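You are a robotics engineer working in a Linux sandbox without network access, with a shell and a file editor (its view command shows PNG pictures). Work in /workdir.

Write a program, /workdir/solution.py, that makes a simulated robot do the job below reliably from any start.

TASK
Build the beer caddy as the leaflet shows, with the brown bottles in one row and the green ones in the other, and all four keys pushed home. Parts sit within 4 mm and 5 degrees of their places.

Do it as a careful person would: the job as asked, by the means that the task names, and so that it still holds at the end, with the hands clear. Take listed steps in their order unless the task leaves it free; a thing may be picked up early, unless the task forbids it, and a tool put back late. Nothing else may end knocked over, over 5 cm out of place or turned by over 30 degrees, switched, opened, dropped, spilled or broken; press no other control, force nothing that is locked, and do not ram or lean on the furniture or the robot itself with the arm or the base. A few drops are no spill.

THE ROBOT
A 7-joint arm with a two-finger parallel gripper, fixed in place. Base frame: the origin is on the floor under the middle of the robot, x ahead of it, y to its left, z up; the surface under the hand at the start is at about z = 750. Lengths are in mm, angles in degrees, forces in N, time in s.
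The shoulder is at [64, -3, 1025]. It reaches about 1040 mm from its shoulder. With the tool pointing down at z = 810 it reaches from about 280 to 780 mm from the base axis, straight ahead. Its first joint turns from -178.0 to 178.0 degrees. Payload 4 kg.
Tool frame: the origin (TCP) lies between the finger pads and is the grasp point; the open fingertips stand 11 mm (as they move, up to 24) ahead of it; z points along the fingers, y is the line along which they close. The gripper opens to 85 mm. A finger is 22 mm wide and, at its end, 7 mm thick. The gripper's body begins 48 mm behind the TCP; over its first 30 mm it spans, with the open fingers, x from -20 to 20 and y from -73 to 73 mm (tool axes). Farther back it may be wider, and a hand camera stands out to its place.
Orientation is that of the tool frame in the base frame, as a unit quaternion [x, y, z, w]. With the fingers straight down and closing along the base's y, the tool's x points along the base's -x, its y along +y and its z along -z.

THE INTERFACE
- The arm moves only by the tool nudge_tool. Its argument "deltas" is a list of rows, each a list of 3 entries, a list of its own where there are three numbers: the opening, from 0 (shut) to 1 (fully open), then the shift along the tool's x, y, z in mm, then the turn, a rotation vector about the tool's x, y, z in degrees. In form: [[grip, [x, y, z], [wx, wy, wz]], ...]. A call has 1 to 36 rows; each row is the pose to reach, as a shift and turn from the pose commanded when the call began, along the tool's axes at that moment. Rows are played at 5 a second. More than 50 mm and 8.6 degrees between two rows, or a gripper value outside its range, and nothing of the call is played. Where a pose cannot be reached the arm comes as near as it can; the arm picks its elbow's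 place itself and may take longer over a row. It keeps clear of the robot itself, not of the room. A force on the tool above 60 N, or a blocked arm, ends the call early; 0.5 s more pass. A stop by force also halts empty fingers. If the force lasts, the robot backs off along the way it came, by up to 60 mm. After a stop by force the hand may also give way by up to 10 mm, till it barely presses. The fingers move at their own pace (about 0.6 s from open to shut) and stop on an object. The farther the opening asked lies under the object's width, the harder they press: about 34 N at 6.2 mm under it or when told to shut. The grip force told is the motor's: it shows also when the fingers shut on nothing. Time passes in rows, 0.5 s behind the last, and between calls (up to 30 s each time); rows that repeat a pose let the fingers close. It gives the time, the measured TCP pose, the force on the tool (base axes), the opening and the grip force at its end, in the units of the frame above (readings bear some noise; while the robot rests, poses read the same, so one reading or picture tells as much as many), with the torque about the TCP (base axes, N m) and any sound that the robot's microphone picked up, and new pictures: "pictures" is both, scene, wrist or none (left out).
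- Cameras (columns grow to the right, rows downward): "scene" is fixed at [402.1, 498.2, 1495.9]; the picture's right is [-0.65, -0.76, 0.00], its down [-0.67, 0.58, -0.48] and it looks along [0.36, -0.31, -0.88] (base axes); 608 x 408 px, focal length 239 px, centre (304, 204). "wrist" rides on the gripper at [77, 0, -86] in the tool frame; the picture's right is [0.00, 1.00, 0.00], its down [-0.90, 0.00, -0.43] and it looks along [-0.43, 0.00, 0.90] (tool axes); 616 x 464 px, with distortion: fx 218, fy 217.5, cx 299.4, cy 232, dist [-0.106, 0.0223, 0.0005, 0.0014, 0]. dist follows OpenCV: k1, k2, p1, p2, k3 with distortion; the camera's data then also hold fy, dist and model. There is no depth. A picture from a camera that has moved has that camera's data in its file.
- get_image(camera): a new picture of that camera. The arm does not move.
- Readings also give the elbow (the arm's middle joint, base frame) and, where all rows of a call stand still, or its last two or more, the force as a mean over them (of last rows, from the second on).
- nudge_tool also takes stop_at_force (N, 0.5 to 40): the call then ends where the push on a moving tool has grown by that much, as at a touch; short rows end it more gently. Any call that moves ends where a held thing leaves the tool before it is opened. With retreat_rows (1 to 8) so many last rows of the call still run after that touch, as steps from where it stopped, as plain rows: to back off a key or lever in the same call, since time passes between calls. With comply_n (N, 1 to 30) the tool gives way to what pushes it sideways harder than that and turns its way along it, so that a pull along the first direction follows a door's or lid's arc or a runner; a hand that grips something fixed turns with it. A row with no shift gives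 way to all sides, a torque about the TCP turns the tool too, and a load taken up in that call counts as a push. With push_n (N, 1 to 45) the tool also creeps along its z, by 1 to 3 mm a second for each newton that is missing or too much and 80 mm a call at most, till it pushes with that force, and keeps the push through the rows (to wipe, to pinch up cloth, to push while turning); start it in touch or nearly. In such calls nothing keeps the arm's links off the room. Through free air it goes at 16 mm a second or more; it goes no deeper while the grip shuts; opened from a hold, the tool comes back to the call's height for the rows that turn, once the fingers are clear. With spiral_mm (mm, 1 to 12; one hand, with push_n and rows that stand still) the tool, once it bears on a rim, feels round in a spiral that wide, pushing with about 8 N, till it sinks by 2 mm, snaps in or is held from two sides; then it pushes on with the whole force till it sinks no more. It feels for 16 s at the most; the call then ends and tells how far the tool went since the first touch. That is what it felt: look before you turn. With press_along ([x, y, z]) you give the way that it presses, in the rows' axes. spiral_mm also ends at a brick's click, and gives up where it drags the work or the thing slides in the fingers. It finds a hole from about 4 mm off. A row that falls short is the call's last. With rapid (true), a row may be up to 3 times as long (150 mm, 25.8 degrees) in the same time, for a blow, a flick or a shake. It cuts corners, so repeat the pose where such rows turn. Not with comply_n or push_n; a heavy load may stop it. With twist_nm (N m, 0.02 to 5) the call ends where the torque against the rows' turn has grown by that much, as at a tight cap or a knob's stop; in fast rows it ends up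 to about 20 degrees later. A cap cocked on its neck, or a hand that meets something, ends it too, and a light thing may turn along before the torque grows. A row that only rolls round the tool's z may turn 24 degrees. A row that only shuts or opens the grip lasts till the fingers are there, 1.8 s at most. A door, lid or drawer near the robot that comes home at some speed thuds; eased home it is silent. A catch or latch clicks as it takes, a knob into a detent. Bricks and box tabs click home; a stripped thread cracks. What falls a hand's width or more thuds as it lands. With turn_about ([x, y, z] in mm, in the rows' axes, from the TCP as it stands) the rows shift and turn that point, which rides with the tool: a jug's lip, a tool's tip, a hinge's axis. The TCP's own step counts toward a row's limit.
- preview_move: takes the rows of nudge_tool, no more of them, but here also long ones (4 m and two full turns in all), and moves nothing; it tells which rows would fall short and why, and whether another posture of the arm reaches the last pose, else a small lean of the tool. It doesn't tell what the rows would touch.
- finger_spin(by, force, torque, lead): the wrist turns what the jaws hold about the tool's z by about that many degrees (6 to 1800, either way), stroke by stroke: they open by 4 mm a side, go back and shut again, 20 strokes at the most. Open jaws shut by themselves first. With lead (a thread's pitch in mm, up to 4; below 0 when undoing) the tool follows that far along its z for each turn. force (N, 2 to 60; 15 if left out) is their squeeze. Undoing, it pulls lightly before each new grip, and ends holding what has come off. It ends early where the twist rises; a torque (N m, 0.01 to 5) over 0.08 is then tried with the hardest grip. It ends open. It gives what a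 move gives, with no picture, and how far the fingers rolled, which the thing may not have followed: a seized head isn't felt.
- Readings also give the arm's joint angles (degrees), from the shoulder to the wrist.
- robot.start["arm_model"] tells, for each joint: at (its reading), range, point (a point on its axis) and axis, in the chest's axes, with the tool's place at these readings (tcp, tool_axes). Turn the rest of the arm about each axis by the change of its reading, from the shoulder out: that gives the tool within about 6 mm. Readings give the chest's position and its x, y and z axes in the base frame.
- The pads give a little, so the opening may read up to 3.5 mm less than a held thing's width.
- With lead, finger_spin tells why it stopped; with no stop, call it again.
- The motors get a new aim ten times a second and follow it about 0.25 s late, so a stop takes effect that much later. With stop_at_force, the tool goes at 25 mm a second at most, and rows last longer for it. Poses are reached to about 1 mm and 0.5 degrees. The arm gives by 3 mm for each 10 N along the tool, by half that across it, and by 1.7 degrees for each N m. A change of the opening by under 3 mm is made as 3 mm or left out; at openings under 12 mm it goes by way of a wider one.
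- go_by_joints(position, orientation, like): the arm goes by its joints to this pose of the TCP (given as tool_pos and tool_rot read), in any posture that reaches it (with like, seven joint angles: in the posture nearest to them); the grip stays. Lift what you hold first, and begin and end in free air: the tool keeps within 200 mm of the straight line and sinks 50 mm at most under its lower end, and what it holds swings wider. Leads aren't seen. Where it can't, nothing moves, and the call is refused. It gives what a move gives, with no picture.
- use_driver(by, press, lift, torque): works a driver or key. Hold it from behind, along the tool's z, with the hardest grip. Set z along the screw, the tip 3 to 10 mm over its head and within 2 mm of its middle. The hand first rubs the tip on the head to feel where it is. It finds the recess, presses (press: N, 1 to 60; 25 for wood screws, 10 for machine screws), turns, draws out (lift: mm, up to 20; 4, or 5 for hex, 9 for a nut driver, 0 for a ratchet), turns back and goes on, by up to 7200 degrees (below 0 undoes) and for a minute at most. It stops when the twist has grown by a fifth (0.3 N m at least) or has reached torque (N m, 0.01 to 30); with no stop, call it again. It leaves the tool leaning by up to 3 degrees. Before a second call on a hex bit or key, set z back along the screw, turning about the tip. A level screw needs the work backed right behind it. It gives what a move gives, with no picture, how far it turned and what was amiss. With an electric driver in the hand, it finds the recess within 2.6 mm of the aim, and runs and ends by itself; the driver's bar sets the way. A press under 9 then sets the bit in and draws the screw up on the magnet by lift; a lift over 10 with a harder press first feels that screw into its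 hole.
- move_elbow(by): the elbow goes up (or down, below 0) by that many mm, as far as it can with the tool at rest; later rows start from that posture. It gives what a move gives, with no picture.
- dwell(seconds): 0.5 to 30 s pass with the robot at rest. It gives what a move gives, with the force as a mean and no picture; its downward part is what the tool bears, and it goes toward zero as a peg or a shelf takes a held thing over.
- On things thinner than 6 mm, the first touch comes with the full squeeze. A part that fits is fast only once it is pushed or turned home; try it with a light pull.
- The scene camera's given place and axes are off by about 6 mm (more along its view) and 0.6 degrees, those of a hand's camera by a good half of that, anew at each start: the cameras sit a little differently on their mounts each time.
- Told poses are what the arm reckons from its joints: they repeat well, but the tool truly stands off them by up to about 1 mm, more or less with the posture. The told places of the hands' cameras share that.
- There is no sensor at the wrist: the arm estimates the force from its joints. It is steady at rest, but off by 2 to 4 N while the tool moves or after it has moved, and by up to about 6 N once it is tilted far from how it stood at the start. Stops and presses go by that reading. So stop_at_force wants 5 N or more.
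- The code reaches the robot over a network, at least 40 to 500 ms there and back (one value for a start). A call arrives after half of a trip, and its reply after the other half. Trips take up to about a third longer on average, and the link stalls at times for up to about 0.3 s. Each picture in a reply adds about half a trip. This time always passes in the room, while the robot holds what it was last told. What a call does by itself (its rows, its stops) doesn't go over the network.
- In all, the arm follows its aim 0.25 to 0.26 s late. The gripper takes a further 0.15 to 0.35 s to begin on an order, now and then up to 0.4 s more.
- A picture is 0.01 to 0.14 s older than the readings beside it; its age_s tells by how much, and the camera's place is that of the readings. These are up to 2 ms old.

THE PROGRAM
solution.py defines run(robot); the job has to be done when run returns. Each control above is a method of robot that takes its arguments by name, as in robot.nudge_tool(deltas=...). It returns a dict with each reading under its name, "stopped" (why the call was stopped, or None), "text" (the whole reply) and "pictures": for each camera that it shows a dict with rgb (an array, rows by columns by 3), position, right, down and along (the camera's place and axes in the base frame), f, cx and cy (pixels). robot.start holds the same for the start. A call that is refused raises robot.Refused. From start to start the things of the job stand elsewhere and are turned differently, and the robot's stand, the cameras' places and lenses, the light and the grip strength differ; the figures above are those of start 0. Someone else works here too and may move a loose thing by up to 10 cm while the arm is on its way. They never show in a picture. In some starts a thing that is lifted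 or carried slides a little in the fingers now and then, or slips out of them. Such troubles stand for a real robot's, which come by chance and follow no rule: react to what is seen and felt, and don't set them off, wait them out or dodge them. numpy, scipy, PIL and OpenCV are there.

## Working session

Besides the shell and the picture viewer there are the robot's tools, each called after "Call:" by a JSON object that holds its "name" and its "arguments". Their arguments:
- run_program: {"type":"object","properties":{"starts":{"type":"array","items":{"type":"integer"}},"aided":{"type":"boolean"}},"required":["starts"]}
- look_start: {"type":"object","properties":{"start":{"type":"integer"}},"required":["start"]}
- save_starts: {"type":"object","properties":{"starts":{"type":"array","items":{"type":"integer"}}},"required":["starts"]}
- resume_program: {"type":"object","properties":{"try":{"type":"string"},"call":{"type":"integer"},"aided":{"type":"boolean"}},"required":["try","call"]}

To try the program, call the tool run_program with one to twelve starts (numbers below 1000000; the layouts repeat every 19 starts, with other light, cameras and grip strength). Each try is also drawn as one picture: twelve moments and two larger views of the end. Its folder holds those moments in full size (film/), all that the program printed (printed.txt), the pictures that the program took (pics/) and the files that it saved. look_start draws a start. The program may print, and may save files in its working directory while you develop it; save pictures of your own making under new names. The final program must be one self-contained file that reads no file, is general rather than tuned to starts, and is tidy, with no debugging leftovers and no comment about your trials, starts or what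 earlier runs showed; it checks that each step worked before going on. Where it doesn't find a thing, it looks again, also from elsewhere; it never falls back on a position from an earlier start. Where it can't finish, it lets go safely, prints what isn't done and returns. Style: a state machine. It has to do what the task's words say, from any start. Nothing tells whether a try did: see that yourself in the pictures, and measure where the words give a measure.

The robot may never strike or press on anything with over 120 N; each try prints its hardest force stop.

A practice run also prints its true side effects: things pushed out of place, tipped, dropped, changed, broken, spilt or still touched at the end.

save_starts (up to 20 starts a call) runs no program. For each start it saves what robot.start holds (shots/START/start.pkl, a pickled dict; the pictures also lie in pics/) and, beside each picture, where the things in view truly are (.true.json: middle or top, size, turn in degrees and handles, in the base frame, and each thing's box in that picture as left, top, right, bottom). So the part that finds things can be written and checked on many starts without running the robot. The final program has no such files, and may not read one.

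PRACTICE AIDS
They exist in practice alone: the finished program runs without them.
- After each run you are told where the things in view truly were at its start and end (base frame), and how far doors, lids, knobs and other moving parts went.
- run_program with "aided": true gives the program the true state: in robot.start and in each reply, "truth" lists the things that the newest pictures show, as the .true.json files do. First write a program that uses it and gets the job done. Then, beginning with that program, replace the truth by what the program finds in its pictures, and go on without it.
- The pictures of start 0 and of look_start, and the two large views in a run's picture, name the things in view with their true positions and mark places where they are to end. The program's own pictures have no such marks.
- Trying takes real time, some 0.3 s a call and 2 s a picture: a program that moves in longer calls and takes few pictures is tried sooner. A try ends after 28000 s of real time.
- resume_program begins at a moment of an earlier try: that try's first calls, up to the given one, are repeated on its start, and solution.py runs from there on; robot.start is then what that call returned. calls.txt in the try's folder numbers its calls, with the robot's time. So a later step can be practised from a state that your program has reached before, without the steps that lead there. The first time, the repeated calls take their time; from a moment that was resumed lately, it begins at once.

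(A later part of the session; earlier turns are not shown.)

```bash
cd /workdir && cat src/g_plan.py
```

```text
# ---------------------------------------------------------------- planning

STANDOFF = 50.0
LIFT = 45.0
FAR = 30.0
EYE = (77.0, 0.0, -86.0)


class Space:
    """The table and a list of bodies, to keep things clear of."""

    def __init__(self, bodies):
        self.bodies = [(shape, inv(T)) for shape, T in bodies]
        corners = [carry(T, shape.corners) for shape, T in bodies]
        self.low = np.array([c.min(0) for c in corners]).reshape(-1, 3)
        self.high = np.array([c.max(0) for c in corners]).reshape(-1, 3)

    def clearance(self, points, enough=FAR, table=True):
        """The least distance of the points from anything, up to `enough`."""
        low, high = points.min(0), points.max(0)
        least = min(enough, low[2] - TABLE) if table else enough
        for index in np.flatnonzero(np.all((self.low < high + least) & (self.high > low - least), 1)):
            shape, back = self.bodies[index]
            local = carry(back, points)
            near = np.all((local > shape.low - least) & (local < shape.high + least), 1)
            if near.any():
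                least = min(least, shape.distance(local[near]).min())
            if least < 0:
                break
        return least

    def hand_clearance(self, poses, opening, enough=FAR, least=0.0):
        """The hand's and the forearm's clearance along some poses; the search ends once it is under `least`."""
        for T in poses:
            enough = self.clearance(carry(T, hand_points(opening)), enough)
            if enough >= least and T[2, 3] - HAND_LENGTH * T[2, 2] < TABLE + 380:
                forearm = np.linspace(T[:3, 3] - HAND_LENGTH * T[:3, 2], posture(T)[2], 8)[:6]
                enough = self.clearance(forearm, enough + 75) - 75
            if enough < least:
                break
        return enough


class Step:
    """A part's way to where it is let go: in the caddy's frame if that is a seat, else in the base frame.

    The robot takes a look at way[-3], and the last leg is straight. `entries` are the distances from the way's end
    at which the part has to slip into something. A joined way begins where the part is.
    """

    def __init__(self, kind, title, way, entries=(), seat=None, grasps=None, joined=False):
        self.grasps, self.joined = grasps or kind.grasps, joined
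        self.kind, self.title, self.way, self.entries, self.seat = kind, title, way, entries, seat
        self.along = (way[-1] - way[-2])[:3, 3] / norm((way[-1] - way[-2])[:3, 3])

    def placed(self, caddy, sway=0.0):
        return self.way if self.seat is None else [caddy @ swayed(self.seat, sway) @ inv(self.seat) @ T for T in self.way]


def rest_step(kind, pose):
    return Step(kind, "set down the " + kind.name, [raised(pose, dz) for dz in (45, 18, 6, 0)])


def return_step(kind, pose):
    """Takes a part back to where it came from, which may be a slot."""
    return Step(kind, "put back the " + kind.name, [raised(pose, dz) for dz in (60, 34, 28, 0)], [22, 14])


def leaflet_jobs():
    """The jobs in the leaflet's order. Each is a list of alternative steps, of which one has to be done."""
    def seated(kind, title, way, entries, *more):
        return Step(kind, title, way, entries, way[-1], *more)

    def end(spin):
        way = [turn(z=spin) @ flat(x, 0, z, 90) for x, z in ((158, 62), (150, 12), (147, 0), (102, 0))]
        return [seated(end_kind, "end", way, [40])]

    def key(title, spin, z):
        seat = turn(z=spin) @ shift(115.4, 0, z - 22)
        return [seated(key_kind, title, [seat @ shift(x, 0, z) for x, z in ((22, 55), (3, 30), (0, 25), (0, 0))], [22])]

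    def side(sign):
        way = [shift(0, sign * y, z) for y, z in ((90, 150), (67.5, 124), (67.5, 119), (67.5, 35))]
        return [seated(side_kind, "side", way, [80, 40])]

    def short(x):
        """It leans away from the end and is let go a little early, which keeps the knuckles off the end."""
        leaning = shift(x, 0, 78) @ turn(y=-2.4 * np.sign(x)) @ shift(z=-78)
        way = [flat(0.3 * x, 0, z, 90) for z in (215, 135)] + [leaning @ flat(0, 0, z, 90) for z in (124, 119, 36)]
        return [Step(short_kind, "short divider", way, [79, 20], flat(x, 0, 26, 90))]

    def bottle(kind, x, y):
        way = [shift(0.5 * x, 1.3 * y, z) for z in (240, 135)] + [shift(x, y, z) for z in (124, 119, 26)]
        return [seated(kind, kind.name, way, [89, 60])]

    def handle(title, stations, entry, *more):
        """It goes half way in, till it lies balanced in the first end, and is then taken anew between the ends."""
        return [seated(handle_kind, title, [turn(z=spin) @ shift(x, 0, 238.1) for x in stations], [entry], *more)
                for spin in (0, 180)]

    long_way = [flat(0, 0, 285, 20), flat(0, 0, 50, 20), shift(z=36), shift(z=30), shift(z=21)]
    return ([end(0), end(180), key("floor key", 0, 26), key("floor key", 180, 26), side(1), side(-1),
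             [seated(long_kind, "long divider", long_way, [5])], short(32.2), short(-32.2)]
            + [bottle(kind, x, y) for kind, y in zip(BOTTLES, (33, -33)) for x in (65.6, -65.6, 0)]
            + [handle("handle into one end", (280, 254, 248, 102), 142, BEHIND_MIDDLE),
               handle("handle into the other end", (102, 50, 44, 0), 40, NEAR_TIP, True),
               key("handle key", 0, 254), key("handle key", 180, 254)])


def strain(poses, room, clearance, wanted):
    """What speaks against working at these tool poses."""
    lean = np.degrees(np.arccos(-poses[0][2, 2]))
    return (lean / 40) ** 2 + 3 * ramp(room, 35, 0) ** 2 + 4 * ramp(clearance, wanted, 1) ** 2


def nearest_first(pose, grasp, spins, roll):
    """The symmetries under which the arm reaches a part, those with the most upright and relaxed hand first. With
    each come a bound on its cost, and the cost of rolling the last joint there from `roll`, if that is given."""
    offers = []
    for spin in spins:
        T = pose @ spin @ grasp.hold
        room = reach_room([T]) if T[2, 2] < 0.05 else -1
        if room > 2:
            rolling = 0.0 if roll is None else ((posture(T)[1] - roll) / 110) ** 2
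            offers.append((strain([T], room, FAR, 9) + rolling, rolling, spin))
    return sorted(offers, key=lambda offer: offer[0])


def best_hold(kind, way, grasp, space, spins, tight=None, roll=None):
    """The best (cost, symmetry) for holding a part by a grasp along a way, and for the open hand at the way's end.
    `tight` is the least clearance that will do, if not the usual one."""
    best, usual = (np.inf, None), 1.5 if kind in (key_kind, short_kind) else 2.5
    tight = tight or usual
    if grasp in BY_THE_NECK and tilt_of(way[-1]) > 30:
        return best
    for bound, rolling, spin in nearest_first(way[-1], grasp, spins, roll):
        if bound >= best[0]:
            break
        held = [T @ spin @ grasp.hold for T in reversed(way)]
        away = [held[0] @ shift(z=-back) for back in np.linspace(0, STANDOFF, 5)]
        clearance = space.hand_clearance(away[:1], grasp.opening, 9, tight)
        room = reach_room(away[:0:-1] + held) if clearance >= tight else -1
        if room > 2:
            clearance = space.hand_clearance(away[1:], grasp.opening, clearance, tight)
            clearance = space.hand_clearance(held, grasp.width, clearance, tight)
            cost = strain(held, room, clearance, 3 * usual) + rolling
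            if clearance >= tight and cost < best[0]:
                best = cost, spin
    return best


def lift_way(pose):
    """A loose part's way up from where it is, last pose first."""
    return [raised(pose, dz) for dz in (LIFT, 30, 15, 0)]


class Holds:
    """The grasps that work along a way, found as they are asked for. allowed(grasp, symmetry) rules some out."""

    def __init__(self, kind, way, space, allowed, tight=None):
        self.kind, self.way, self.space, self.allowed, self.tight, self.known = kind, way, space, allowed, tight, {}

    def best(self, grasp, roll=None):
        spins = [spin for spin in self.kind.symmetries if self.allowed(grasp, spin)]
        return best_hold(self.kind, self.way, grasp, self.space, spins, self.tight, roll)

    def __call__(self, grasp):
        if grasp not in self.known:
            self.known[grasp] = self.best(grasp)
        return self.known[grasp]


def shared_grasp(places, bound=np.inf):
    """The cheapest (cost, grasp) that works at all of some places, given as Holds."""
    best = bound, None
    for grasp in sorted(places[0].kind.grasps, key=lambda g: g.cost):
        cost = grasp.cost
        if cost >= best[0]:
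            break
        for holds in sorted(places, key=lambda holds: grasp not in holds.known):
            cost += holds(grasp)[0] if cost < best[0] else 0
        if cost < best[0]:
            best = cost, grasp
    return best


def step_holds(step, caddy, space):
    """A key goes in by a firm grasp, with the camera on the outer side, where it sees the hole."""
    def allowed(grasp, spin):
        if step.seat is not None and step.kind is key_kind:
            return not grasp.rough and carry(spin @ grasp.hold, EYE)[0] > 30
        return grasp in step.grasps and (spin is step.kind.symmetries[0] or not step.joined)

    return Holds(step.kind, chain(step.placed(caddy), 16), space, allowed)


def on_bare_table(world, points):
    return world.table.distance(points).max() < -9


WORK_ZONE = Shape([box((-178, 178), (-92, 92), (0, 270)), box((-295, 295), (-72, 72), (80, 270))])

TURNING_ROOM = Shape([np.vstack([circle(150, 0), circle(150, 30)])])


def within(zone, pose, things, margin=0.0):
    """The things that reach into a shape, or come that near to it."""
    space = Space([(zone, pose)])
    return [t for t in things if space.clearance(carry(t.pose, t.shape.surface), margin + 1, False) < margin]


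def choose_site(world, jobs):
    """A place for the caddy at which the awkward steps can be done, with few things in the way."""
    movable = world.small()
    bodies = world.bodies([world.floor] + movable)
    space, offers = Space(bodies), []
    plan = box(np.linspace(-165, 165, 34), np.linspace(-92, 92, 19), [12])
    middle = (carry(world.rack, (0, 66, 0))[1] + carry(world.tray, (0, -80, 0))[1]) / 2
    for x, y, yaw in box(range(370, 621, 25), middle + np.arange(-60, 61, 15), range(0, 180, 10)):
        site = flat(x, y, TABLE, yaw)
        across = abs(wrap(yaw - bearing((x, y)) - 90, 180))
        clearance = space.clearance(carry(site, plan), 30, False) if across < 65 else 0
        if clearance > 5 and on_bare_table(world, carry(site, plan)):
            offers.append((2 * ramp(clearance, 30, 5) ** 2 + (across / 40) ** 2 + ((x - 490) / 120) ** 2
                           + 2 * len(within(WORK_ZONE, site, movable)), site))
    best, tried = (np.inf, None), 0
    for cost, site in sorted(offers, key=lambda offer: offer[0]):
        for index in (2, 3, 0, 1, 15, 17, 18):
            if cost < best[0]:
                built = [(FLOOR, site)] + [(job[0].kind.shape, site @ job[0].seat) for job in jobs[:index] if job is not jobs[15]]
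                there = Space((bodies if index < 15 else world.fixtures()) + built)
                cost += min(shared_grasp([step_holds(step, site, there)])[0] for step in jobs[index])
        best = min(best, (cost, site), key=lambda offer: offer[0])
        tried += best[1] is not None
        if tried > 20:
            break
    return best[1]


def floor_slides(world):
    """Steps that take the floor to the site just over the table, as it may tip in the fingers. Returns those with
    the fewest small things in their way, and the things in the way of the first."""
    floor, small, offers = world.floor, world.small(), []
    space = Space(world.bodies([floor] + small))
    for site in (world.site @ spin for spin in floor_kind.symmetries):
        for x, y, share in [(0, 0, 0.5)] + [*box((0, -35, 35), (0, -20, 20), (0, 1))]:
            middle = shift(x, y) @ blend(floor.pose, site, [share])[0]
            turns = [shift(*(middle - T)[:3, 3]) @ T for T in (floor.pose, site)] * bool(share != 0.5)
            way = [raised(T, 5) for T in chain([floor.pose, *turns, site], 15)]
            swept = carry_all(np.array(way), FLOOR.surface[::3])
            gaps = [space.clearance(points, 9, False) for points in swept]
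            if min(gaps) >= min(gaps[0], gaps[-1], 6) - 1 and on_bare_table(world, np.array(way)[:, :3, 3]):
                touched = [t for t in small if Space([(t.shape, t.pose)]).clearance(swept.reshape(-1, 3), 9, False) < 8]
                step = Step(floor_kind, "slide the floor", [floor.pose] + way + [raised(site, 4.9), site], joined=True)
                offers.append((len(touched), len(way) - min(gaps), step, touched))
    offers.sort(key=lambda offer: offer[:2])
    return [step for count, _, step, _ in offers[:4] if count == offers[0][0]], offers[0][3] if offers else []


class Transfer:
    """One move of a part. At both ends the tool's pose is the part's pose, times a symmetry, times the grasp.

    `home` is where the part came from, `origin` its seat there if it had one, and `exit` the first shift that frees it.
    """

    def __init__(self, thing, step, grasp, source, target):
        self.thing, self.step, self.grasp = thing, step, grasp
        self.put = target(grasp)[1]
        roll = posture(target.way[-1] @ self.put @ grasp.hold)[1]
        self.take = inv(thing.pose) @ source.way[-1] @ source.best(grasp, roll)[1]
        self.home, self.origin, self.exit = None, thing.seat, LIFT * UP * (not step.joined)
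        self.attempts = self.retakes = 0


def free_spots(world, thing, count=14):
    """Roomy places on the bare table, outside the work zone."""
    space = Space(world.bodies([thing]) + [(WORK_ZONE, world.site)] + [(TURNING_ROOM, world.site)] * world.astray())
    radius = 25 + thing.shape.radius / 2
    offers, ring = [], np.vstack([circle(r, z) for r in (0, radius) for z in (5, thing.shape.high[2] / 2)])
    for spot in box(range(280, 781, 25), range(-650, 651, 25), [TABLE]):
        if 330 < norm(spot[:2]) < 770 and on_bare_table(world, spot + ring) and not world.doubted(spot, 80):
            clearance = space.clearance(spot + ring, 100, False)
            if clearance > 0:
                offers.append((abs(norm(spot[:2]) - 540) / 150 + norm(spot - thing.middle) / 600 - clearance / 40, spot))
    spots = []
    for _, spot in sorted(offers, key=lambda offer: offer[0]):
        if len(spots) < count and all(norm(spot - other) > 65 for other in spots):
            spots.append(spot)
    return spots


def rest_steps(thing, spot):
    """Steps that stand or lay a part down at a spot."""
    kind, steps = thing.kind, []
    rests = [(np.eye(4), 1 if kind in BOTTLES else 180)]
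    if tilt_of(thing.pose) > 45 or kind is key_kind:
        rests += [(turn(y=90), 360)] * (kind in BOTTLES or kind is key_kind)
        rests += [(turn(x=90), 360)] * (kind not in BOTTLES and bool(abs(thing.pose[2, 1]) > 0.5))
    for rest, period in rests:
        corners = carry(rest, kind.shape.corners)
        centred = shift(*-carry(rest, kind.shape.centre)[:2], -corners[:, 2].min()) @ rest
        steps += [rest_step(kind, flat(*spot, bearing(spot) + yaw) @ centred) for yaw in range(0, period, 45)]
    return steps


def squared(thing):
    """The nearest pose in which a leaning part would rest on a face."""
    axis = np.abs(thing.pose[2, :3]).argmax()
    up = thing.pose[:3, axis] * np.sign(thing.pose[2, axis])
    about = np.cross(up, UP)
    pivot = shift(*thing.middle)
    return pivot @ turn(*about / max(norm(about), 1e-9) * np.degrees(np.arccos(min(up[2], 1)))) @ inv(pivot) @ thing.pose


def plan_transfer(world, things, steps, shunned=(), roughly=False):
    """The best move of one of the things along one of the steps; else a move to a stopover on the way there.

    `shunned` lists (thing, grasp) that are not to be tried again. As a last resort, a part is taken roughly: as if it
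    rested on a face, and with fingers that may graze things.
    """
    def first_move(source, goals, stopovers, depth, bound):
        best = bound, None
        for tried, group in enumerate(stopovers if depth else [goals]):
            for step, target in group:
                cost, grasp = shared_grasp([source, target], best[0])
                if grasp and depth:
                    cost += first_move(target, goals, [group], depth - 1, best[0] - cost)[0]
                if cost < best[0] - 1e-6:
                    best = cost, (step, grasp, source, target)
            if best[1] and tried > 3:
                break
        return best

    def options(thing):
        space, pose = Space(world.bodies([thing])), squared(thing) if roughly else thing.pose

        def targets(ways):
            return [(step, step_holds(step, world.floor.pose, space)) for step in ways
                    if step.seat is not None or space.clearance(carry(step.way[-1], thing.shape.surface), 9, False) > 3]

        def allowed(grasp, spin):
            return (thing, grasp) not in shunned and grasp.rough >= roughly and (
                spin is thing.kind.symmetries[0] or not steps[0].joined)

        source = Holds(thing.kind, lift_way(pose), space, allowed, -1.0 if roughly else None)
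        return source, targets(steps), functools.cache(lambda: [targets(rest_steps(thing, spot))
                                                                for spot in free_spots(world, thing)])

    known, best = {thing: options(thing) for thing in things}, (np.inf, None)
    for depth in range(1 if steps[0].joined else 3):
        for thing, (source, goals, stopovers) in known.items():
            cost, move = first_move(source, goals, stopovers() if depth else [], depth, best[0])
            if move:
                best = cost, Transfer(thing, *move)
        if best[1]:
            return best[1]
    return None if roughly else plan_transfer(world, things, steps, shunned, True)


def viewpoint(world, arm, thing, earlier, distances, pitches=(0, 25)):
    """A tool pose that shows a thing well, from another side than the earlier views."""
    space, others = Space(world.bodies()), world.bodies([thing])
    points = carry(thing.pose, thing.shape.surface[::len(thing.shape.surface) // 25])
    offers = []
    for heading, distance, pitch in itertools.product(range(0, 360, 30), distances, pitches):
        T = hand_pose(thing.middle, heading, pitch) @ shift(*-carry(arm.camera.place, distance * np.array([0, -0.2, 0.98])))
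        if reach_room([T]) > 8 and space.hand_clearance([T], FULL_OPENING, FAR, FAR) >= FAR:
            eye = carry(T, arm.camera.place[:3, 3])
            hidden = np.any([shape.hides(carry(inv(P), eye), carry(inv(P), points)) for shape, P in others], 0).mean()
            sight = (eye - thing.middle) / distance
            apart = min([1.0] + [norm(sight - (v.eye - thing.middle) / norm(v.eye - thing.middle)) for v in earlier])
            offers.append((6 * hidden + distance / 100 + abs(posture(T)[1] - arm.roll) / 120 - 4 * apart, T))
    return min(offers, key=lambda offer: offer[0])[1] if offers else None


def via_poses(ends, count, steady):
    """Poses for a roadmap: above and behind its ends, and scattered over the way between them. Steady ones hardly
    lean otherwise than the ends do, so that a load hangs still."""
    chance = np.random.default_rng(int(100 * np.abs(ends[0]).sum()) + count)
    for T in ends:
        yield from (raised(T, dz) for dz in (30, 65, 105, 145, 185, 230, 280))
        yield from (T @ shift(z=-back) for back in (30, 70))
    for _ in range(count):
        T, other = ends[::chance.choice((1, -1))]
        point = T[:3, 3] + chance.choice((0, 0, 1)) * chance.uniform() * (other[:3, 3] - T[:3, 3])
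        wild = chance.uniform()
        point[:2] *= 1 + chance.uniform() * (470 / norm(point[:2]) - 1)
        point += wild * chance.normal(0, 40, 3) + chance.uniform(20, 330) * UP
        heading = wild ** 2 * chance.normal(0, 90)
        toward = turn(z=heading) @ other if steady else hand_pose(point, bearing(T[:3, 1]) - 90 + heading)
        outward = np.cross(point, UP) / norm(point[:2]) * wild * chance.uniform(0, 14 if steady else 35)
        via = turn(*outward) @ blend(T, toward, [np.clip(chance.uniform(-steady, 2), 0, 1)])[0]
        via[:3, 3] = point
        yield via


def roadmap_route(start, roll, goal, clearance, lowest, margin, count, steady):
    """Searches a roadmap of about `count` poses for rows that keep a margin, or what there is of it near the ends.
    High ways are preferred."""
    def wanted(T):
        return min([margin] + [gap - 1.5 + 0.15 * norm(T[:2, 3] - end[:2, 3]) for end, gap in gaps])

    def clear(T):
        return clearance(T, wanted(T), wanted(T)) >= wanted(T)

    @functools.cache
    def stretch(i, j):
        for winding in (0, 1, -1):
            if reach_room([nodes[i]] + leg(nodes[i], nodes[j], 40, winding), rolls[i]) >= 0:
                poses = leg(nodes[i], nodes[j], 0.7 * margin, winding, margin / 5)
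                if not all(map(clear, poses[2::4] + poses[0::4] + poses[1::2])):
                    return None
                pace = 16 + 24 * ramp(min(map(wanted, poses)), 5, 20)
                return leg(nodes[i], nodes[j], pace, winding, 2 + pace / 7) + [nodes[j]]
        return None

    gaps = [(T, clearance(T, FAR, -np.inf)) for T in (start, goal)]
    nodes = [start, goal] + [T for T in via_poses((start, goal), count, steady) if reach_room([T]) > 4 and clear(T)]
    rolls = [roll] + [posture(T)[1] for T in nodes[1:]]
    places = np.array([np.r_[T[:2, 3], 1.5 * angle, T[2, 3], 150 * T[:3, 2]] for T, angle in zip(nodes, rolls)])
    heights = np.array([lowest(T) for T in nodes])
    risk = 6 * ramp(np.minimum(heights[:, None], heights), TABLE + 295, TABLE + 50)
    lengths = 40 + norm(places[:, None] - places) + risk * np.maximum(norm(places[:, None, :3] - places[:, :3]) - 60, 0)
    for _ in range(4 * count):
        before, path = csgraph.dijkstra(lengths, indices=0, return_predecessors=True)[1], [1]
        while path[0] > 0:
            path.insert(0, int(before[path[0]]))
        if path[0] < 0:
            break
        blocked = next((pair for pair in zip(path, path[1:]) if stretch(*pair) is None), None)
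        if blocked is None:
            return [T for pair in zip(path, path[1:]) for T in stretch(*pair)]
        lengths[blocked] = 0
    return None


def route(start, roll, goal, space, opening, load=None):
    """Rows from one tool pose to another that keep the hand, and the points of its load, clear of everything.
    They come in two stages: a brisk one, and the last one down among the things."""
    def clearance(T, enough, least):
        enough = space.hand_clearance([T], opening, enough, least)
        return enough if load is None or enough < least else space.clearance(carry(T, load), enough)

    def lowest(T):
        return carry(T, hand_points(opening) if load is None else load)[:, 2].min()

    bulky = load is not None and np.ptp(load, axis=0).max() > 100
    efforts = [(40, 50, True), (22, 60, True), (14, 120, True)] if bulky else [(22, 60, False)]
    for effort in efforts + [(14, 120, False), (7, 200, False)]:
        rows = roadmap_route(start, roll, goal, clearance, lowest, *effort)
        if rows:
            heights = np.array([lowest(T) for T in [start] + rows])
            last_high = np.flatnonzero(heights > min(TABLE + (290 if bulky else 215), heights.max() - 10))[-1]
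            return rows[:last_high], rows[last_high:]
    return None
```

```bash
cd /workdir && cat src/h_job.py
```

```text
# ---------------------------------------------------------------- the job

SURVEY = [hand_pose(point, heading) for point, heading in (
    ((430, -280, 1130), -125), ((450, 0, 1130), -90), ((430, 330, 1130), -50), ((430, 470, 1110), -75),
    ((540, 330, 1080), 205), ((600, 60, 1080), 180), ((470, 180, 1130), 105), ((470, -150, 1130), 75))]
LOOKOUT = 1130.0
HEADROOM = Shape([box((230, 1100), (-750, 750), (TABLE, TABLE + 280))])
CLOSE_BY = (200, 250, 310, 380)
PATIENCE = 12
END_PLAY = 4.0
GUIDING_OPENING = 8.0


class Trouble(Exception):
    """Something did not go as planned."""


class Job:
    """The state machine. Each state is a method that returns the next state, or None at the end."""

    def __init__(self, robot):
        self.arm, self.world, self.jobs = Arm(robot), World(), leaflet_jobs()
        self.done = 0
        self.transfer = self.last = self.steps = self.held = self.sighting = None
        self.way_out, self.shunned, self.troubles, self.moves = [], [], 0, 0

    def run(self, state):
        while state:
            try:
                state = state()
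            except (Trouble, self.arm.robot.Refused) as trouble:
                print("Trouble:", trouble)
                self.troubles += 1
                state = self.recover if self.troubles < PATIENCE + 3 else None
        if self.done < len(self.jobs):
            print("Not done:", ", ".join(job[0].title for job in self.jobs[self.done:]))

    # ------------------------------------------------------------ moving and looking

    def stages(self, goal, space=None):
        """A free way to a pose: rows, each lot with its options."""
        arm, load, carried = self.arm, None, []
        if self.held is not None:
            carried = [self.transfer.thing]
            load = carry(self.held, carried[0].shape.surface)
        self.way_out = []
        found = route(arm.aim, arm.roll, goal, space or Space(self.world.bodies(carried)), int(round(arm.width)), load)
        if found is None:
            raise Trouble("there is no free way")
        return [(rows, options) for rows, options in zip(found, ({}, {"stop_at_force": 20})) if rows]

    def drive(self, rows, options):
        for lot in np.array_split(rows, len(rows) // 20 + 1):
            if not self.arm.play([*lot, lot[-1]], free=True, **options):
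                raise Trouble("the arm was stopped on its way")
            self.arm.lift_elbow()

    def travel(self, goal, space=None):
        for stage in self.stages(goal, space):
            self.drive(*stage)

    def guarded(self, *goals, step=8.0, force=12.0):
        if not self.arm.move(*goals, step=step, stop_at_force=force, free=True):
            raise Trouble("the hand touched something")

    def look_at(self, thing, count, distances, earlier=()):
        views = list(earlier)
        for _ in range(count):
            goal = viewpoint(self.world, self.arm, thing, views, distances)
            if goal is not None:
                self.travel(goal)
                views.append(self.arm.view())
        return views

    def way(self):
        """The tool's poses that take the held part along its step."""
        transfer, world = self.transfer, self.world
        return [T @ transfer.put @ inv(self.held) for T in transfer.step.placed(world.floor.pose, world.sway)]

    def heading(self):
        """The direction of the step's last leg."""
        gate, end = self.way()[-2:]
        return (end - gate)[:3, 3] / norm((end - gate)[:3, 3])

    def short_of(self, goal, along):
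        return (goal[:3, 3] - self.arm.pose[:3, 3]) @ along

    def touch(self, goal, along, force=7.0):
        """Goes to a pose and a little beyond, till something bears the tool. Returns how far beyond that was."""
        push = self.arm.give(force * along)
        for count in (1, 2, 3):
            aim = shift(*count * push) @ goal
            if not self.arm.move(aim, step=3, stop_at_force=force + 9) or self.short_of(aim, along) > 0.45 * push @ along:
                break
        return -self.short_of(goal, along)

    def confirm(self, thing, found, pose):
        """Takes a part's pose from a close look. If that doesn't show it, the robot takes stock anew, once a spot."""
        if found:
            thing.pose = pose
        elif not self.world.doubted(thing.middle):
            self.world.doubts.append(thing.middle)
            self.shunned = [entry for entry in self.shunned if entry[0] is not thing]
            raise Trouble("the " + thing.kind.name + " is not where it was")

    def holding(self):
        return self.held is not None and self.arm.width > 2

    def follow_slide(self, view):
        """Allows for a slide of the part in the fingers, and tells whether there was one."""
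        change, slid, share = self.sighting.follow(view)
        if share < 0.2 and self.transfer.step.seat is not None:
            raise Trouble("the " + self.transfer.thing.kind.name + " has moved in the fingers")
        self.held = change @ self.held
        return slid

    def check_hold(self):
        """A part that has slid so far that the hand can't take it to its seat has to be put back."""
        world, transfer = self.world, self.transfer
        grasp = copy.copy(transfer.grasp)
        grasp.hold = inv(self.held)
        if transfer.step.seat is not None and norm(unscrew(self.held @ transfer.grasp.hold)) > 3:
            way = chain(transfer.step.placed(world.floor.pose, world.sway)[-3:], 16)
            if best_hold(transfer.thing.kind, way, grasp, Space(world.bodies([transfer.thing])), [transfer.put], 0.1)[1] is None:
                transfer.attempts = max(transfer.attempts, 1)
                raise Trouble("the " + transfer.thing.kind.name + " has slid too far in the fingers")

    def measure_hold(self, view, leeway=1.0, pushes=()):
        """Measures just where the part sits in the fingers, and where the caddy is."""
        world = self.world
        fit = fit_hold(view, world, self.transfer.thing, self.held, leeway, pushes)
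        if self.transfer.step.seat is not None:
            if fit.support < 0.35:
                raise Trouble("the caddy is not where it was")
            world.set_caddy(fit.caddy, fit.sway)
        return fit.held

    # ------------------------------------------------------------ states: finding things

    def rise(self):
        """Brings the arm into its usual posture, high over the table."""
        arm = self.arm
        if self.world.floor is None or arm.twisted():
            arm.move(raised(arm.aim, max(0.0, LOOKOUT - arm.aim[2, 3])), stop_at_force=15, free=True)
        if arm.twisted():
            arm.untwist(LOOKOUT)
        return self.survey

    def survey(self):
        """Looks over the whole table; after repeated troubles, from other places each time."""
        world, views, chance = self.world, [], np.random.default_rng(self.troubles)
        for goal in sorted((SURVEY, SURVEY[::-1]), key=lambda poses: abs(posture(poses[0])[1] - self.arm.roll))[0]:
            other = shift(*chance.uniform(-70, 70, 2)) @ goal @ turn(z=chance.uniform(-40, 40))
            goal = other if self.troubles > 1 and reach_room([other]) > 8 else goal
            self.travel(goal, Space([(HEADROOM, np.eye(4))]) if world.floor is None else None)
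            views.append(self.arm.view())
        if world.floor is None:
            balance(views)
            floor = spot_floor(Chart(views))
            floor = None if floor is None else calibrate(views, floor, (9, 6, 4, 3, 2, 2))
            if floor is None:
                raise Trouble("the caddy's floor is not to be seen")
            chart = Chart(views)
            world.rack, world.tray = find_rack(chart), find_tray(chart)
            if world.rack is None or world.tray is None:
                raise Trouble("the rack or the tray is not to be seen")
            world.leaflet, world.table = find_leaflet(chart), find_table(chart)
            world.floor = Thing(floor_kind, floor)
            world.floor.seat = np.eye(4)
            world.things = [world.floor, Thing(handle_kind, world.tray @ HANDLE_REST)]
            world.things += [Thing(kind, world.rack @ T) for kind, T in RACK_SLOTS]
        chart = Chart(views)
        if not locate_caddy(chart, world):
            raise Trouble("the caddy is not to be seen")
        thing = self.transfer and self.transfer.thing
        if thing in world.loose() and thing not in world.small():
            pose = find_panel(chart, world, thing)
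            if pose is None:
                raise Trouble("the " + thing.kind.name + " is not to be seen")
            thing.pose = pose
        take_stock(chart, world)
        for handle in world.built(handle_kind):
            world.set_caddy(world.floor.pose, world.sway + fit_seat(views, world, handle, np.eye(3)[0]).values[0])
        last = self.last
        if last and last.thing.kind is long_kind and last.retakes < 4 and abs(fit_seat(views, world, last.thing, -UP).values[3]) > 5:
            self.transfer, self.last, self.done = last, None, self.done - 1
            return self.verify
        return functools.partial(self.calibrate, views) if world.site is None else self.plan

    def calibrate(self, views):
        world = self.world
        views = self.look_at(world.floor, 4, (230, 280, 330)) + views
        floor = calibrate(views, world.floor.pose, (3, 2, 2), world.bodies([world.floor]))
        if floor is None:
            raise Trouble("the caddy's floor is not where it was")
        world.set_caddy(floor)
        world.site = choose_site(world, self.jobs)
        if world.site is None:
            raise Trouble("there is no room to build in")
        return self.plan

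    # ------------------------------------------------------------ states: moving one part

    def plan(self):
        world, floor = self.world, self.world.floor
        self.moves += 1
        if self.done == len(self.jobs) or self.moves > 2 * PATIENCE:
            return self.finish
        slides, in_the_way = floor_slides(world) if world.astray() else ([], [])
        in_the_way += within(WORK_ZONE, world.site, world.small()) if self.done < 4 else []
        if in_the_way:
            things = in_the_way[:1]
            self.steps = [step for spot in free_spots(world, things[0]) for step in rest_steps(things[0], spot)
                          if things[0].kind is key_kind or tilt_of(step.way[-1]) < 45]
        elif slides:
            things, self.steps = [floor], slides
        else:
            self.steps = self.jobs[self.done]
            things = world.loose(self.steps[0].kind)
            if self.steps[0].kind is handle_kind and not things:
                things = world.built(handle_kind)
                self.steps = [step for step in self.steps if step.way[0][0, 3] * things[0].seat[0, 3] > 0]
        self.transfer = plan_transfer(world, things, self.steps, self.shunned)
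        if self.transfer is None:
            self.shunned = []
            raise Trouble("no way to take a " + self.steps[0].kind.name)
        return self.inspect

    def inspect(self):
        """Keys and lying things get a closer look from two sides."""
        world, thing = self.world, self.transfer.thing
        if thing.kind is key_kind or tilt_of(thing.pose) > 45:
            views, before = self.look_at(thing, 2, CLOSE_BY), thing.pose
            if thing.kind is key_kind:
                score, pose = fit_key(views, world, carry(before, KEY_HEAD))
                if score < 0.7:
                    score, pose = fit_key(self.look_at(thing, 2, CLOSE_BY, views), world, carry(before, KEY_HEAD))
                self.confirm(thing, score > 0.3, pose)
            else:
                fit = refit(views, world, thing)
                self.confirm(thing, fit.found, fit.pose)
            thing.pose = min((thing.pose @ spin for spin in thing.kind.symmetries), key=lambda T: norm(unscrew(inv(before) @ T)[3:]))
            if norm(carry(thing.pose, thing.shape.corners) - carry(before, thing.shape.corners)).max() > 1.5:
                self.transfer = plan_transfer(world, [thing], self.steps, self.shunned)
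                if self.transfer is None:
                    return self.plan
        return self.pick

    def pick(self):
        arm, transfer = self.arm, self.transfer
        thing, grasp = transfer.thing, transfer.grasp
        self.shunned.append((thing, grasp))
        self.travel(thing.pose @ transfer.take @ grasp.hold @ shift(z=-STANDOFF))
        if not transfer.retakes:
            fit = refit([arm.view()], self.world, thing)
            self.confirm(thing, fit.found, fit.pose)
            transfer.home = thing.pose @ transfer.take
        goal = thing.pose @ transfer.take @ grasp.hold
        self.way_out = [goal, goal @ shift(z=-STANDOFF)]
        arm.move(self.way_out[-1], opening=grasp.opening, free=True)
        self.guarded(goal @ shift(z=-12), goal, force=10)
        arm.grip(0)
        if abs(arm.width + 1 - grasp.width) > (7 if grasp.rough else 3.5):
            self.world.doubts.append(thing.middle)
            raise Trouble("the fingers missed the " + thing.kind.name)
        self.shunned.pop()
        if thing.kind is handle_kind:
            thing.seat, self.world.sway = None, 0.0
        error = unscrew(inv(arm.pose) @ goal)
        self.held = screw(error * (1, 0, 1, 0, 1, 0)) @ inv(grasp.hold)
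        self.sighting = Sighting(arm.view(), thing.kind, self.held, grasp.width, self.world.bodies([thing]))
        self.held = self.sighting.play @ self.held
        if transfer.exit is None:
            self.way_out = self.way()[::-1]
            return self.seat
        self.way_out = [arm.aim, shift(*transfer.exit) @ arm.aim]
        self.guarded(self.way_out[-1], force=25)
        return self.approach if transfer.step.joined else self.carry

    def carry(self):
        """Looks after each stage of the way whether the part has slid, and if so plans the rest anew."""
        if self.transfer.attempts:
            self.follow_slide(self.arm.view())
        stages = self.stages(self.way()[0])
        for _ in range(5):
            self.drive(*stages.pop(0))
            if not (stages and self.transfer.thing.kind is key_kind) and self.follow_slide(self.arm.view()):
                stages = self.stages(self.way()[0])
            if not stages:
                break
        return self.approach

    def approach(self):
        self.way_out = self.way()[::-1]
        self.guarded(*self.way()[:-2], force=15)
        return self.align

    def align(self):
        for _ in range(4):
            view = self.arm.view()
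            self.follow_slide(view)
            self.held = self.measure_hold(view)
            goal = self.way()[-3]
            if norm(unscrew(inv(self.arm.pose) @ goal) * (1, 1, 1, 2, 2, 2)) < 3:
                break
            self.guarded(goal, step=4)
        self.check_hold()
        return self.insert

    def insert(self):
        arm, step = self.arm, self.transfer.step
        self.way_out = self.way()[::-1]
        if step.kind is end_kind and step.seat is not None:
            gate = self.way()[-2]
            self.guarded(raised(gate, 11), step=4)
            self.held = inv(gate) @ raised(gate @ self.held, self.touch(gate, -UP))
        arm.move(self.way()[-2], step=4, stop_at_force=14, free=step.kind is not end_kind)
        for entry in step.entries:
            self.enter(self.heading(), entry)
        return self.seat

    def seat(self):
        """Takes the part the rest of its way. One that binds there is let go, as it would lift the caddy if pulled."""
        world, step = self.world, self.transfer.step
        end, along = self.way()[-1], self.heading()
        if step.seat is None:
            if self.set_down(along, ()) > 16:
                raise Trouble("something is in the way")
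        elif step.kind is end_kind:
            self.push_end(along)
        elif step.kind is handle_kind:
            self.guarded(shift(*END_PLAY * along) @ end, end, step=4, force=9)
        elif step.kind is short_kind:
            self.arm.move(end, step=3, stop_at_force=12, free=True)
        else:
            self.set_down(along, (18, 30) if step.kind is key_kind or self.transfer.retakes else ())
            if step.kind is key_kind and world.built(handle_kind) and self.done == len(self.jobs) - 2:
                self.centre_handle()
        return self.release

    def enter(self, along, entry):
        """Takes the part past a rim. While it catches, the robot looks again and feels round in wider circles.
        The handle is pushed lightly and far, as the ends lean and the whole caddy slides."""
        arm, step = self.arm, self.transfer.step
        force, depth = (7, 12) if step.kind is handle_kind and step.seat is not None else (14, 6)
        u = np.cross(along, (0.6, 0.8, 0.0) if abs(along[2]) > 0.5 else UP)
        u, v = u / norm(u), np.cross(along, u / norm(u))
        depths = np.arange(entry + 2.0, max(entry - depth - 0.1, 0.9), -1.0)
        for radius in (0.0, 1.2, 2.2, 3.2):
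            end = self.way()[-1]
            if not arm.move(shift(*-(entry + 3) * along) @ end, step=5, stop_at_force=force):
                raise Trouble("the part is stuck")
            rows = [shift(*-depth * along + radius * (i < 9) * (np.cos(1.4 * i) * u + np.sin(1.4 * i) * v)) @ end
                    for i, depth in enumerate(depths)]
            inside = shift(*-depths[-1] * along) @ end
            if arm.play(rows + [inside], stop_at_force=force) and self.short_of(inside, along) < 1.8:
                return
            if not self.holding():
                break
            arm.move(shift(*-(entry + 5) * along) @ end, step=4, free=True)
            self.held = self.measure_hold(arm.view(), 0.5, (4, -4, 8, -8))
        raise Trouble("the part does not go in")

    def set_down(self, along, pushes):
        """Lowers the part till it is borne, then pushes with each of some forces while it is short of its place.
        Returns how far short it has stopped."""
        arm, end = self.arm, self.way()[-1]
        if arm.move(shift(*-5 * along) @ end, step=4, stop_at_force=12):
            self.touch(end, along)
        for force in pushes:
            if self.short_of(end, along) > 2:
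                self.touch(end, along, force)
        short = self.short_of(end, along)
        self.held = inv(end) @ shift(*short * along) @ end @ self.held
        arm.move(self.way()[-1])
        return short

    def push_end(self, along):
        """Slides an end home in short pushes, and looks each time how far the floor has given way. Where it binds,
        the fingers let it settle on the table."""
        arm, floor = self.arm, self.world.floor
        start, gap = floor.middle, self.short_of(self.way()[-1], along)
        for _ in range(12):
            arm.move(shift(*min(2.5, 8 - gap) * along) @ self.way()[-1], step=4, stop_at_force=16)
            self.measure_hold(arm.view(), 0.5, (4, -4, 8, -8))
            before, gap = gap, self.short_of(self.way()[-1], along)
            if gap < 0.6 or norm(floor.middle - start) > 15:
                break
            if gap > before - min(4, before / 2):
                arm.grip(self.transfer.grasp.width + 6)
                arm.grip(0)

    def centre_handle(self):
        """Pushes the handle by its first key, till that bears on the end and the other hole is free."""
        world = self.world
        if abs(world.sway) > 0.8:
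            inward = -np.sign(self.transfer.step.seat[0, 3]) * world.floor.pose[:3, 0]
            world.set_caddy(world.floor.pose, 0.0)
            self.arm.move(shift(*END_PLAY * inward) @ self.way()[-1], step=2, stop_at_force=8)
            self.arm.move(self.way()[-1], step=2)

    def release(self):
        """The long divider is wobbly in its groove, so the fingers guide it as they leave."""
        arm, transfer = self.arm, self.transfer
        thing, step = transfer.thing, transfer.step
        if not self.holding():
            raise Trouble("the " + thing.kind.name + " has slipped out")
        arm.grip(max(transfer.grasp.opening, 16))
        if step.kind is long_kind and step.seat is not None:
            arm.grip(GUIDING_OPENING)
        if step.seat is None:
            rest, pose = step.way[-1] @ transfer.put, arm.pose @ self.held
            thing.pose = shift(*(pose - rest)[:2, 3]) @ rest
        else:
            thing.seat = step.seat
            self.world.set_caddy(self.world.floor.pose)
        self.held, self.way_out = None, []
        arm.move(arm.aim @ shift(z=-STANDOFF), step=8, stop_at_force=15, free=True)
        if step.seat is not None:
            return self.verify
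        return self.survey if transfer.attempts else self.plan

    def verify(self):
        """Looks whether the part is in its seat, in doubt from more sides. One that is short of it is pushed on,
        and else put in again."""
        world, transfer = self.world, self.transfer
        thing, step = transfer.thing, transfer.step
        views = [self.arm.view()]
        fit = fit_seat(views, world, thing, step.along)
        if fit.error > 0.55 or fit.share < 0.55 or fit.count < 20:
            views = self.look_at(thing, 2, (260, 330, 400), views)
            fit = fit_seat(views, world, thing, step.along)
        if fit.share < 0.25:
            thing.seat = None
            raise Trouble("the " + thing.kind.name + " is not in its place")
        world.set_caddy(fit.caddy, world.sway + fit.values[0] if thing.kind is handle_kind else fit.sway)
        if thing.kind is long_kind and abs(fit.values[3]) > 5 and transfer.retakes < 4:
            thing.pose = fit.pose
            transfer.retakes += 1
            return self.straighten
        if fit.error > 0.9 and transfer.retakes < 3:
            gate, end = step.placed(world.floor.pose, world.sway)[-2:]
            in_line = norm(np.cross(fit.values[:3], step.along)) < 3 and norm(fit.values[3:6]) < 8
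            thing.seat, thing.pose, transfer.take = None, fit.pose, transfer.put
            transfer.exit = None if in_line and transfer.retakes != 1 else (gate - end)[:3, 3]
            transfer.retakes += 1
            return self.pick
        if thing.kind is handle_kind:
            self.jobs[-2:] = sorted(self.jobs[-2:], key=lambda job: -job[0].seat[0, 3] * world.sway)
        self.done += 1
        self.troubles, self.moves, self.shunned, self.last = 0, 0, [], transfer
        return self.plan

    def straighten(self):
        """Stands up the long divider, which has tipped over in its groove. The hand leans away from the side."""
        arm, transfer, caddy = self.arm, self.transfer, self.world.floor.pose
        side = np.sign(carry(inv(caddy), transfer.thing.middle)[1])
        upright = caddy @ transfer.step.seat @ transfer.put @ transfer.grasp.hold
        beside = caddy @ shift(0, 20 * side, 68) @ turn(x=10 * side) @ shift(z=-62) @ inv(caddy) @ upright
        self.travel(beside @ shift(z=-30))
        self.way_out = [upright, beside, beside @ shift(z=-30)]
        arm.grip(34)
        self.guarded(beside, upright, step=5)
        arm.grip(0)
        self.held = inv(transfer.grasp.hold)
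        return self.release

    # ------------------------------------------------------------ states: troubles, and the end

    def recover(self):
        """Backs out. A part that is still held is tried once more, then put back; else the robot takes stock anew."""
        arm, transfer = self.arm, self.transfer
        way_out, self.way_out = chain(self.way_out or [arm.aim, raised(arm.aim, 15)], 5), []
        dropped_in = False
        if not self.holding():
            if self.held is not None and transfer.step.seat is not None:
                dropped_in = norm((arm.pose - self.way()[-1])[:2, 3]) < 15
                way_out = chain([arm.aim, arm.aim @ shift(z=-STANDOFF)], 5) if dropped_in else way_out
            self.held = None
            if arm.opening == 0:
                arm.grip(max(transfer.grasp.opening, 16))
        nearest = np.argmin([norm((T - arm.pose)[:3, 3]) for T in way_out])
        arm.move(*way_out[nearest:], step=6, stop_at_force=30, free=True)
        if dropped_in:
            transfer.thing.seat = transfer.step.seat
            self.world.set_caddy(self.world.floor.pose)
            return self.verify
        if not self.holding():
            self.held = None
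            return self.rise if self.troubles < PATIENCE else self.finish
        if transfer.step.joined:
            transfer.thing.seat = transfer.origin
            return self.let_go
        transfer.attempts += 1
        if transfer.attempts > 4 or self.troubles > PATIENCE:
            return self.let_go
        if transfer.attempts == 2:
            self.shunned += [(transfer.thing, transfer.grasp)] * (self.troubles > 3)
            transfer.step, transfer.put = return_step(transfer.thing.kind, transfer.home), np.eye(4)
        return self.carry

    def let_go(self):
        """Lowers a part that can't be put anywhere till something bears it, and opens."""
        arm = self.arm
        if not self.transfer.step.joined:
            arm.move(raised(arm.aim, TABLE - arm.aim[2, 3]), step=5, stop_at_force=8)
        arm.grip(max(self.transfer.grasp.opening, 16))
        self.transfer.thing.pose, self.held = arm.pose @ self.held, None
        arm.move(arm.aim @ shift(z=-STANDOFF), step=8, stop_at_force=15, free=True)
        return self.rise if self.troubles < PATIENCE else self.finish

    def finish(self):
        self.troubles = PATIENCE + 2
        self.travel(SURVEY[1])
        return None


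def run(robot):
    job = Job(robot)
    job.run(job.rise)
```

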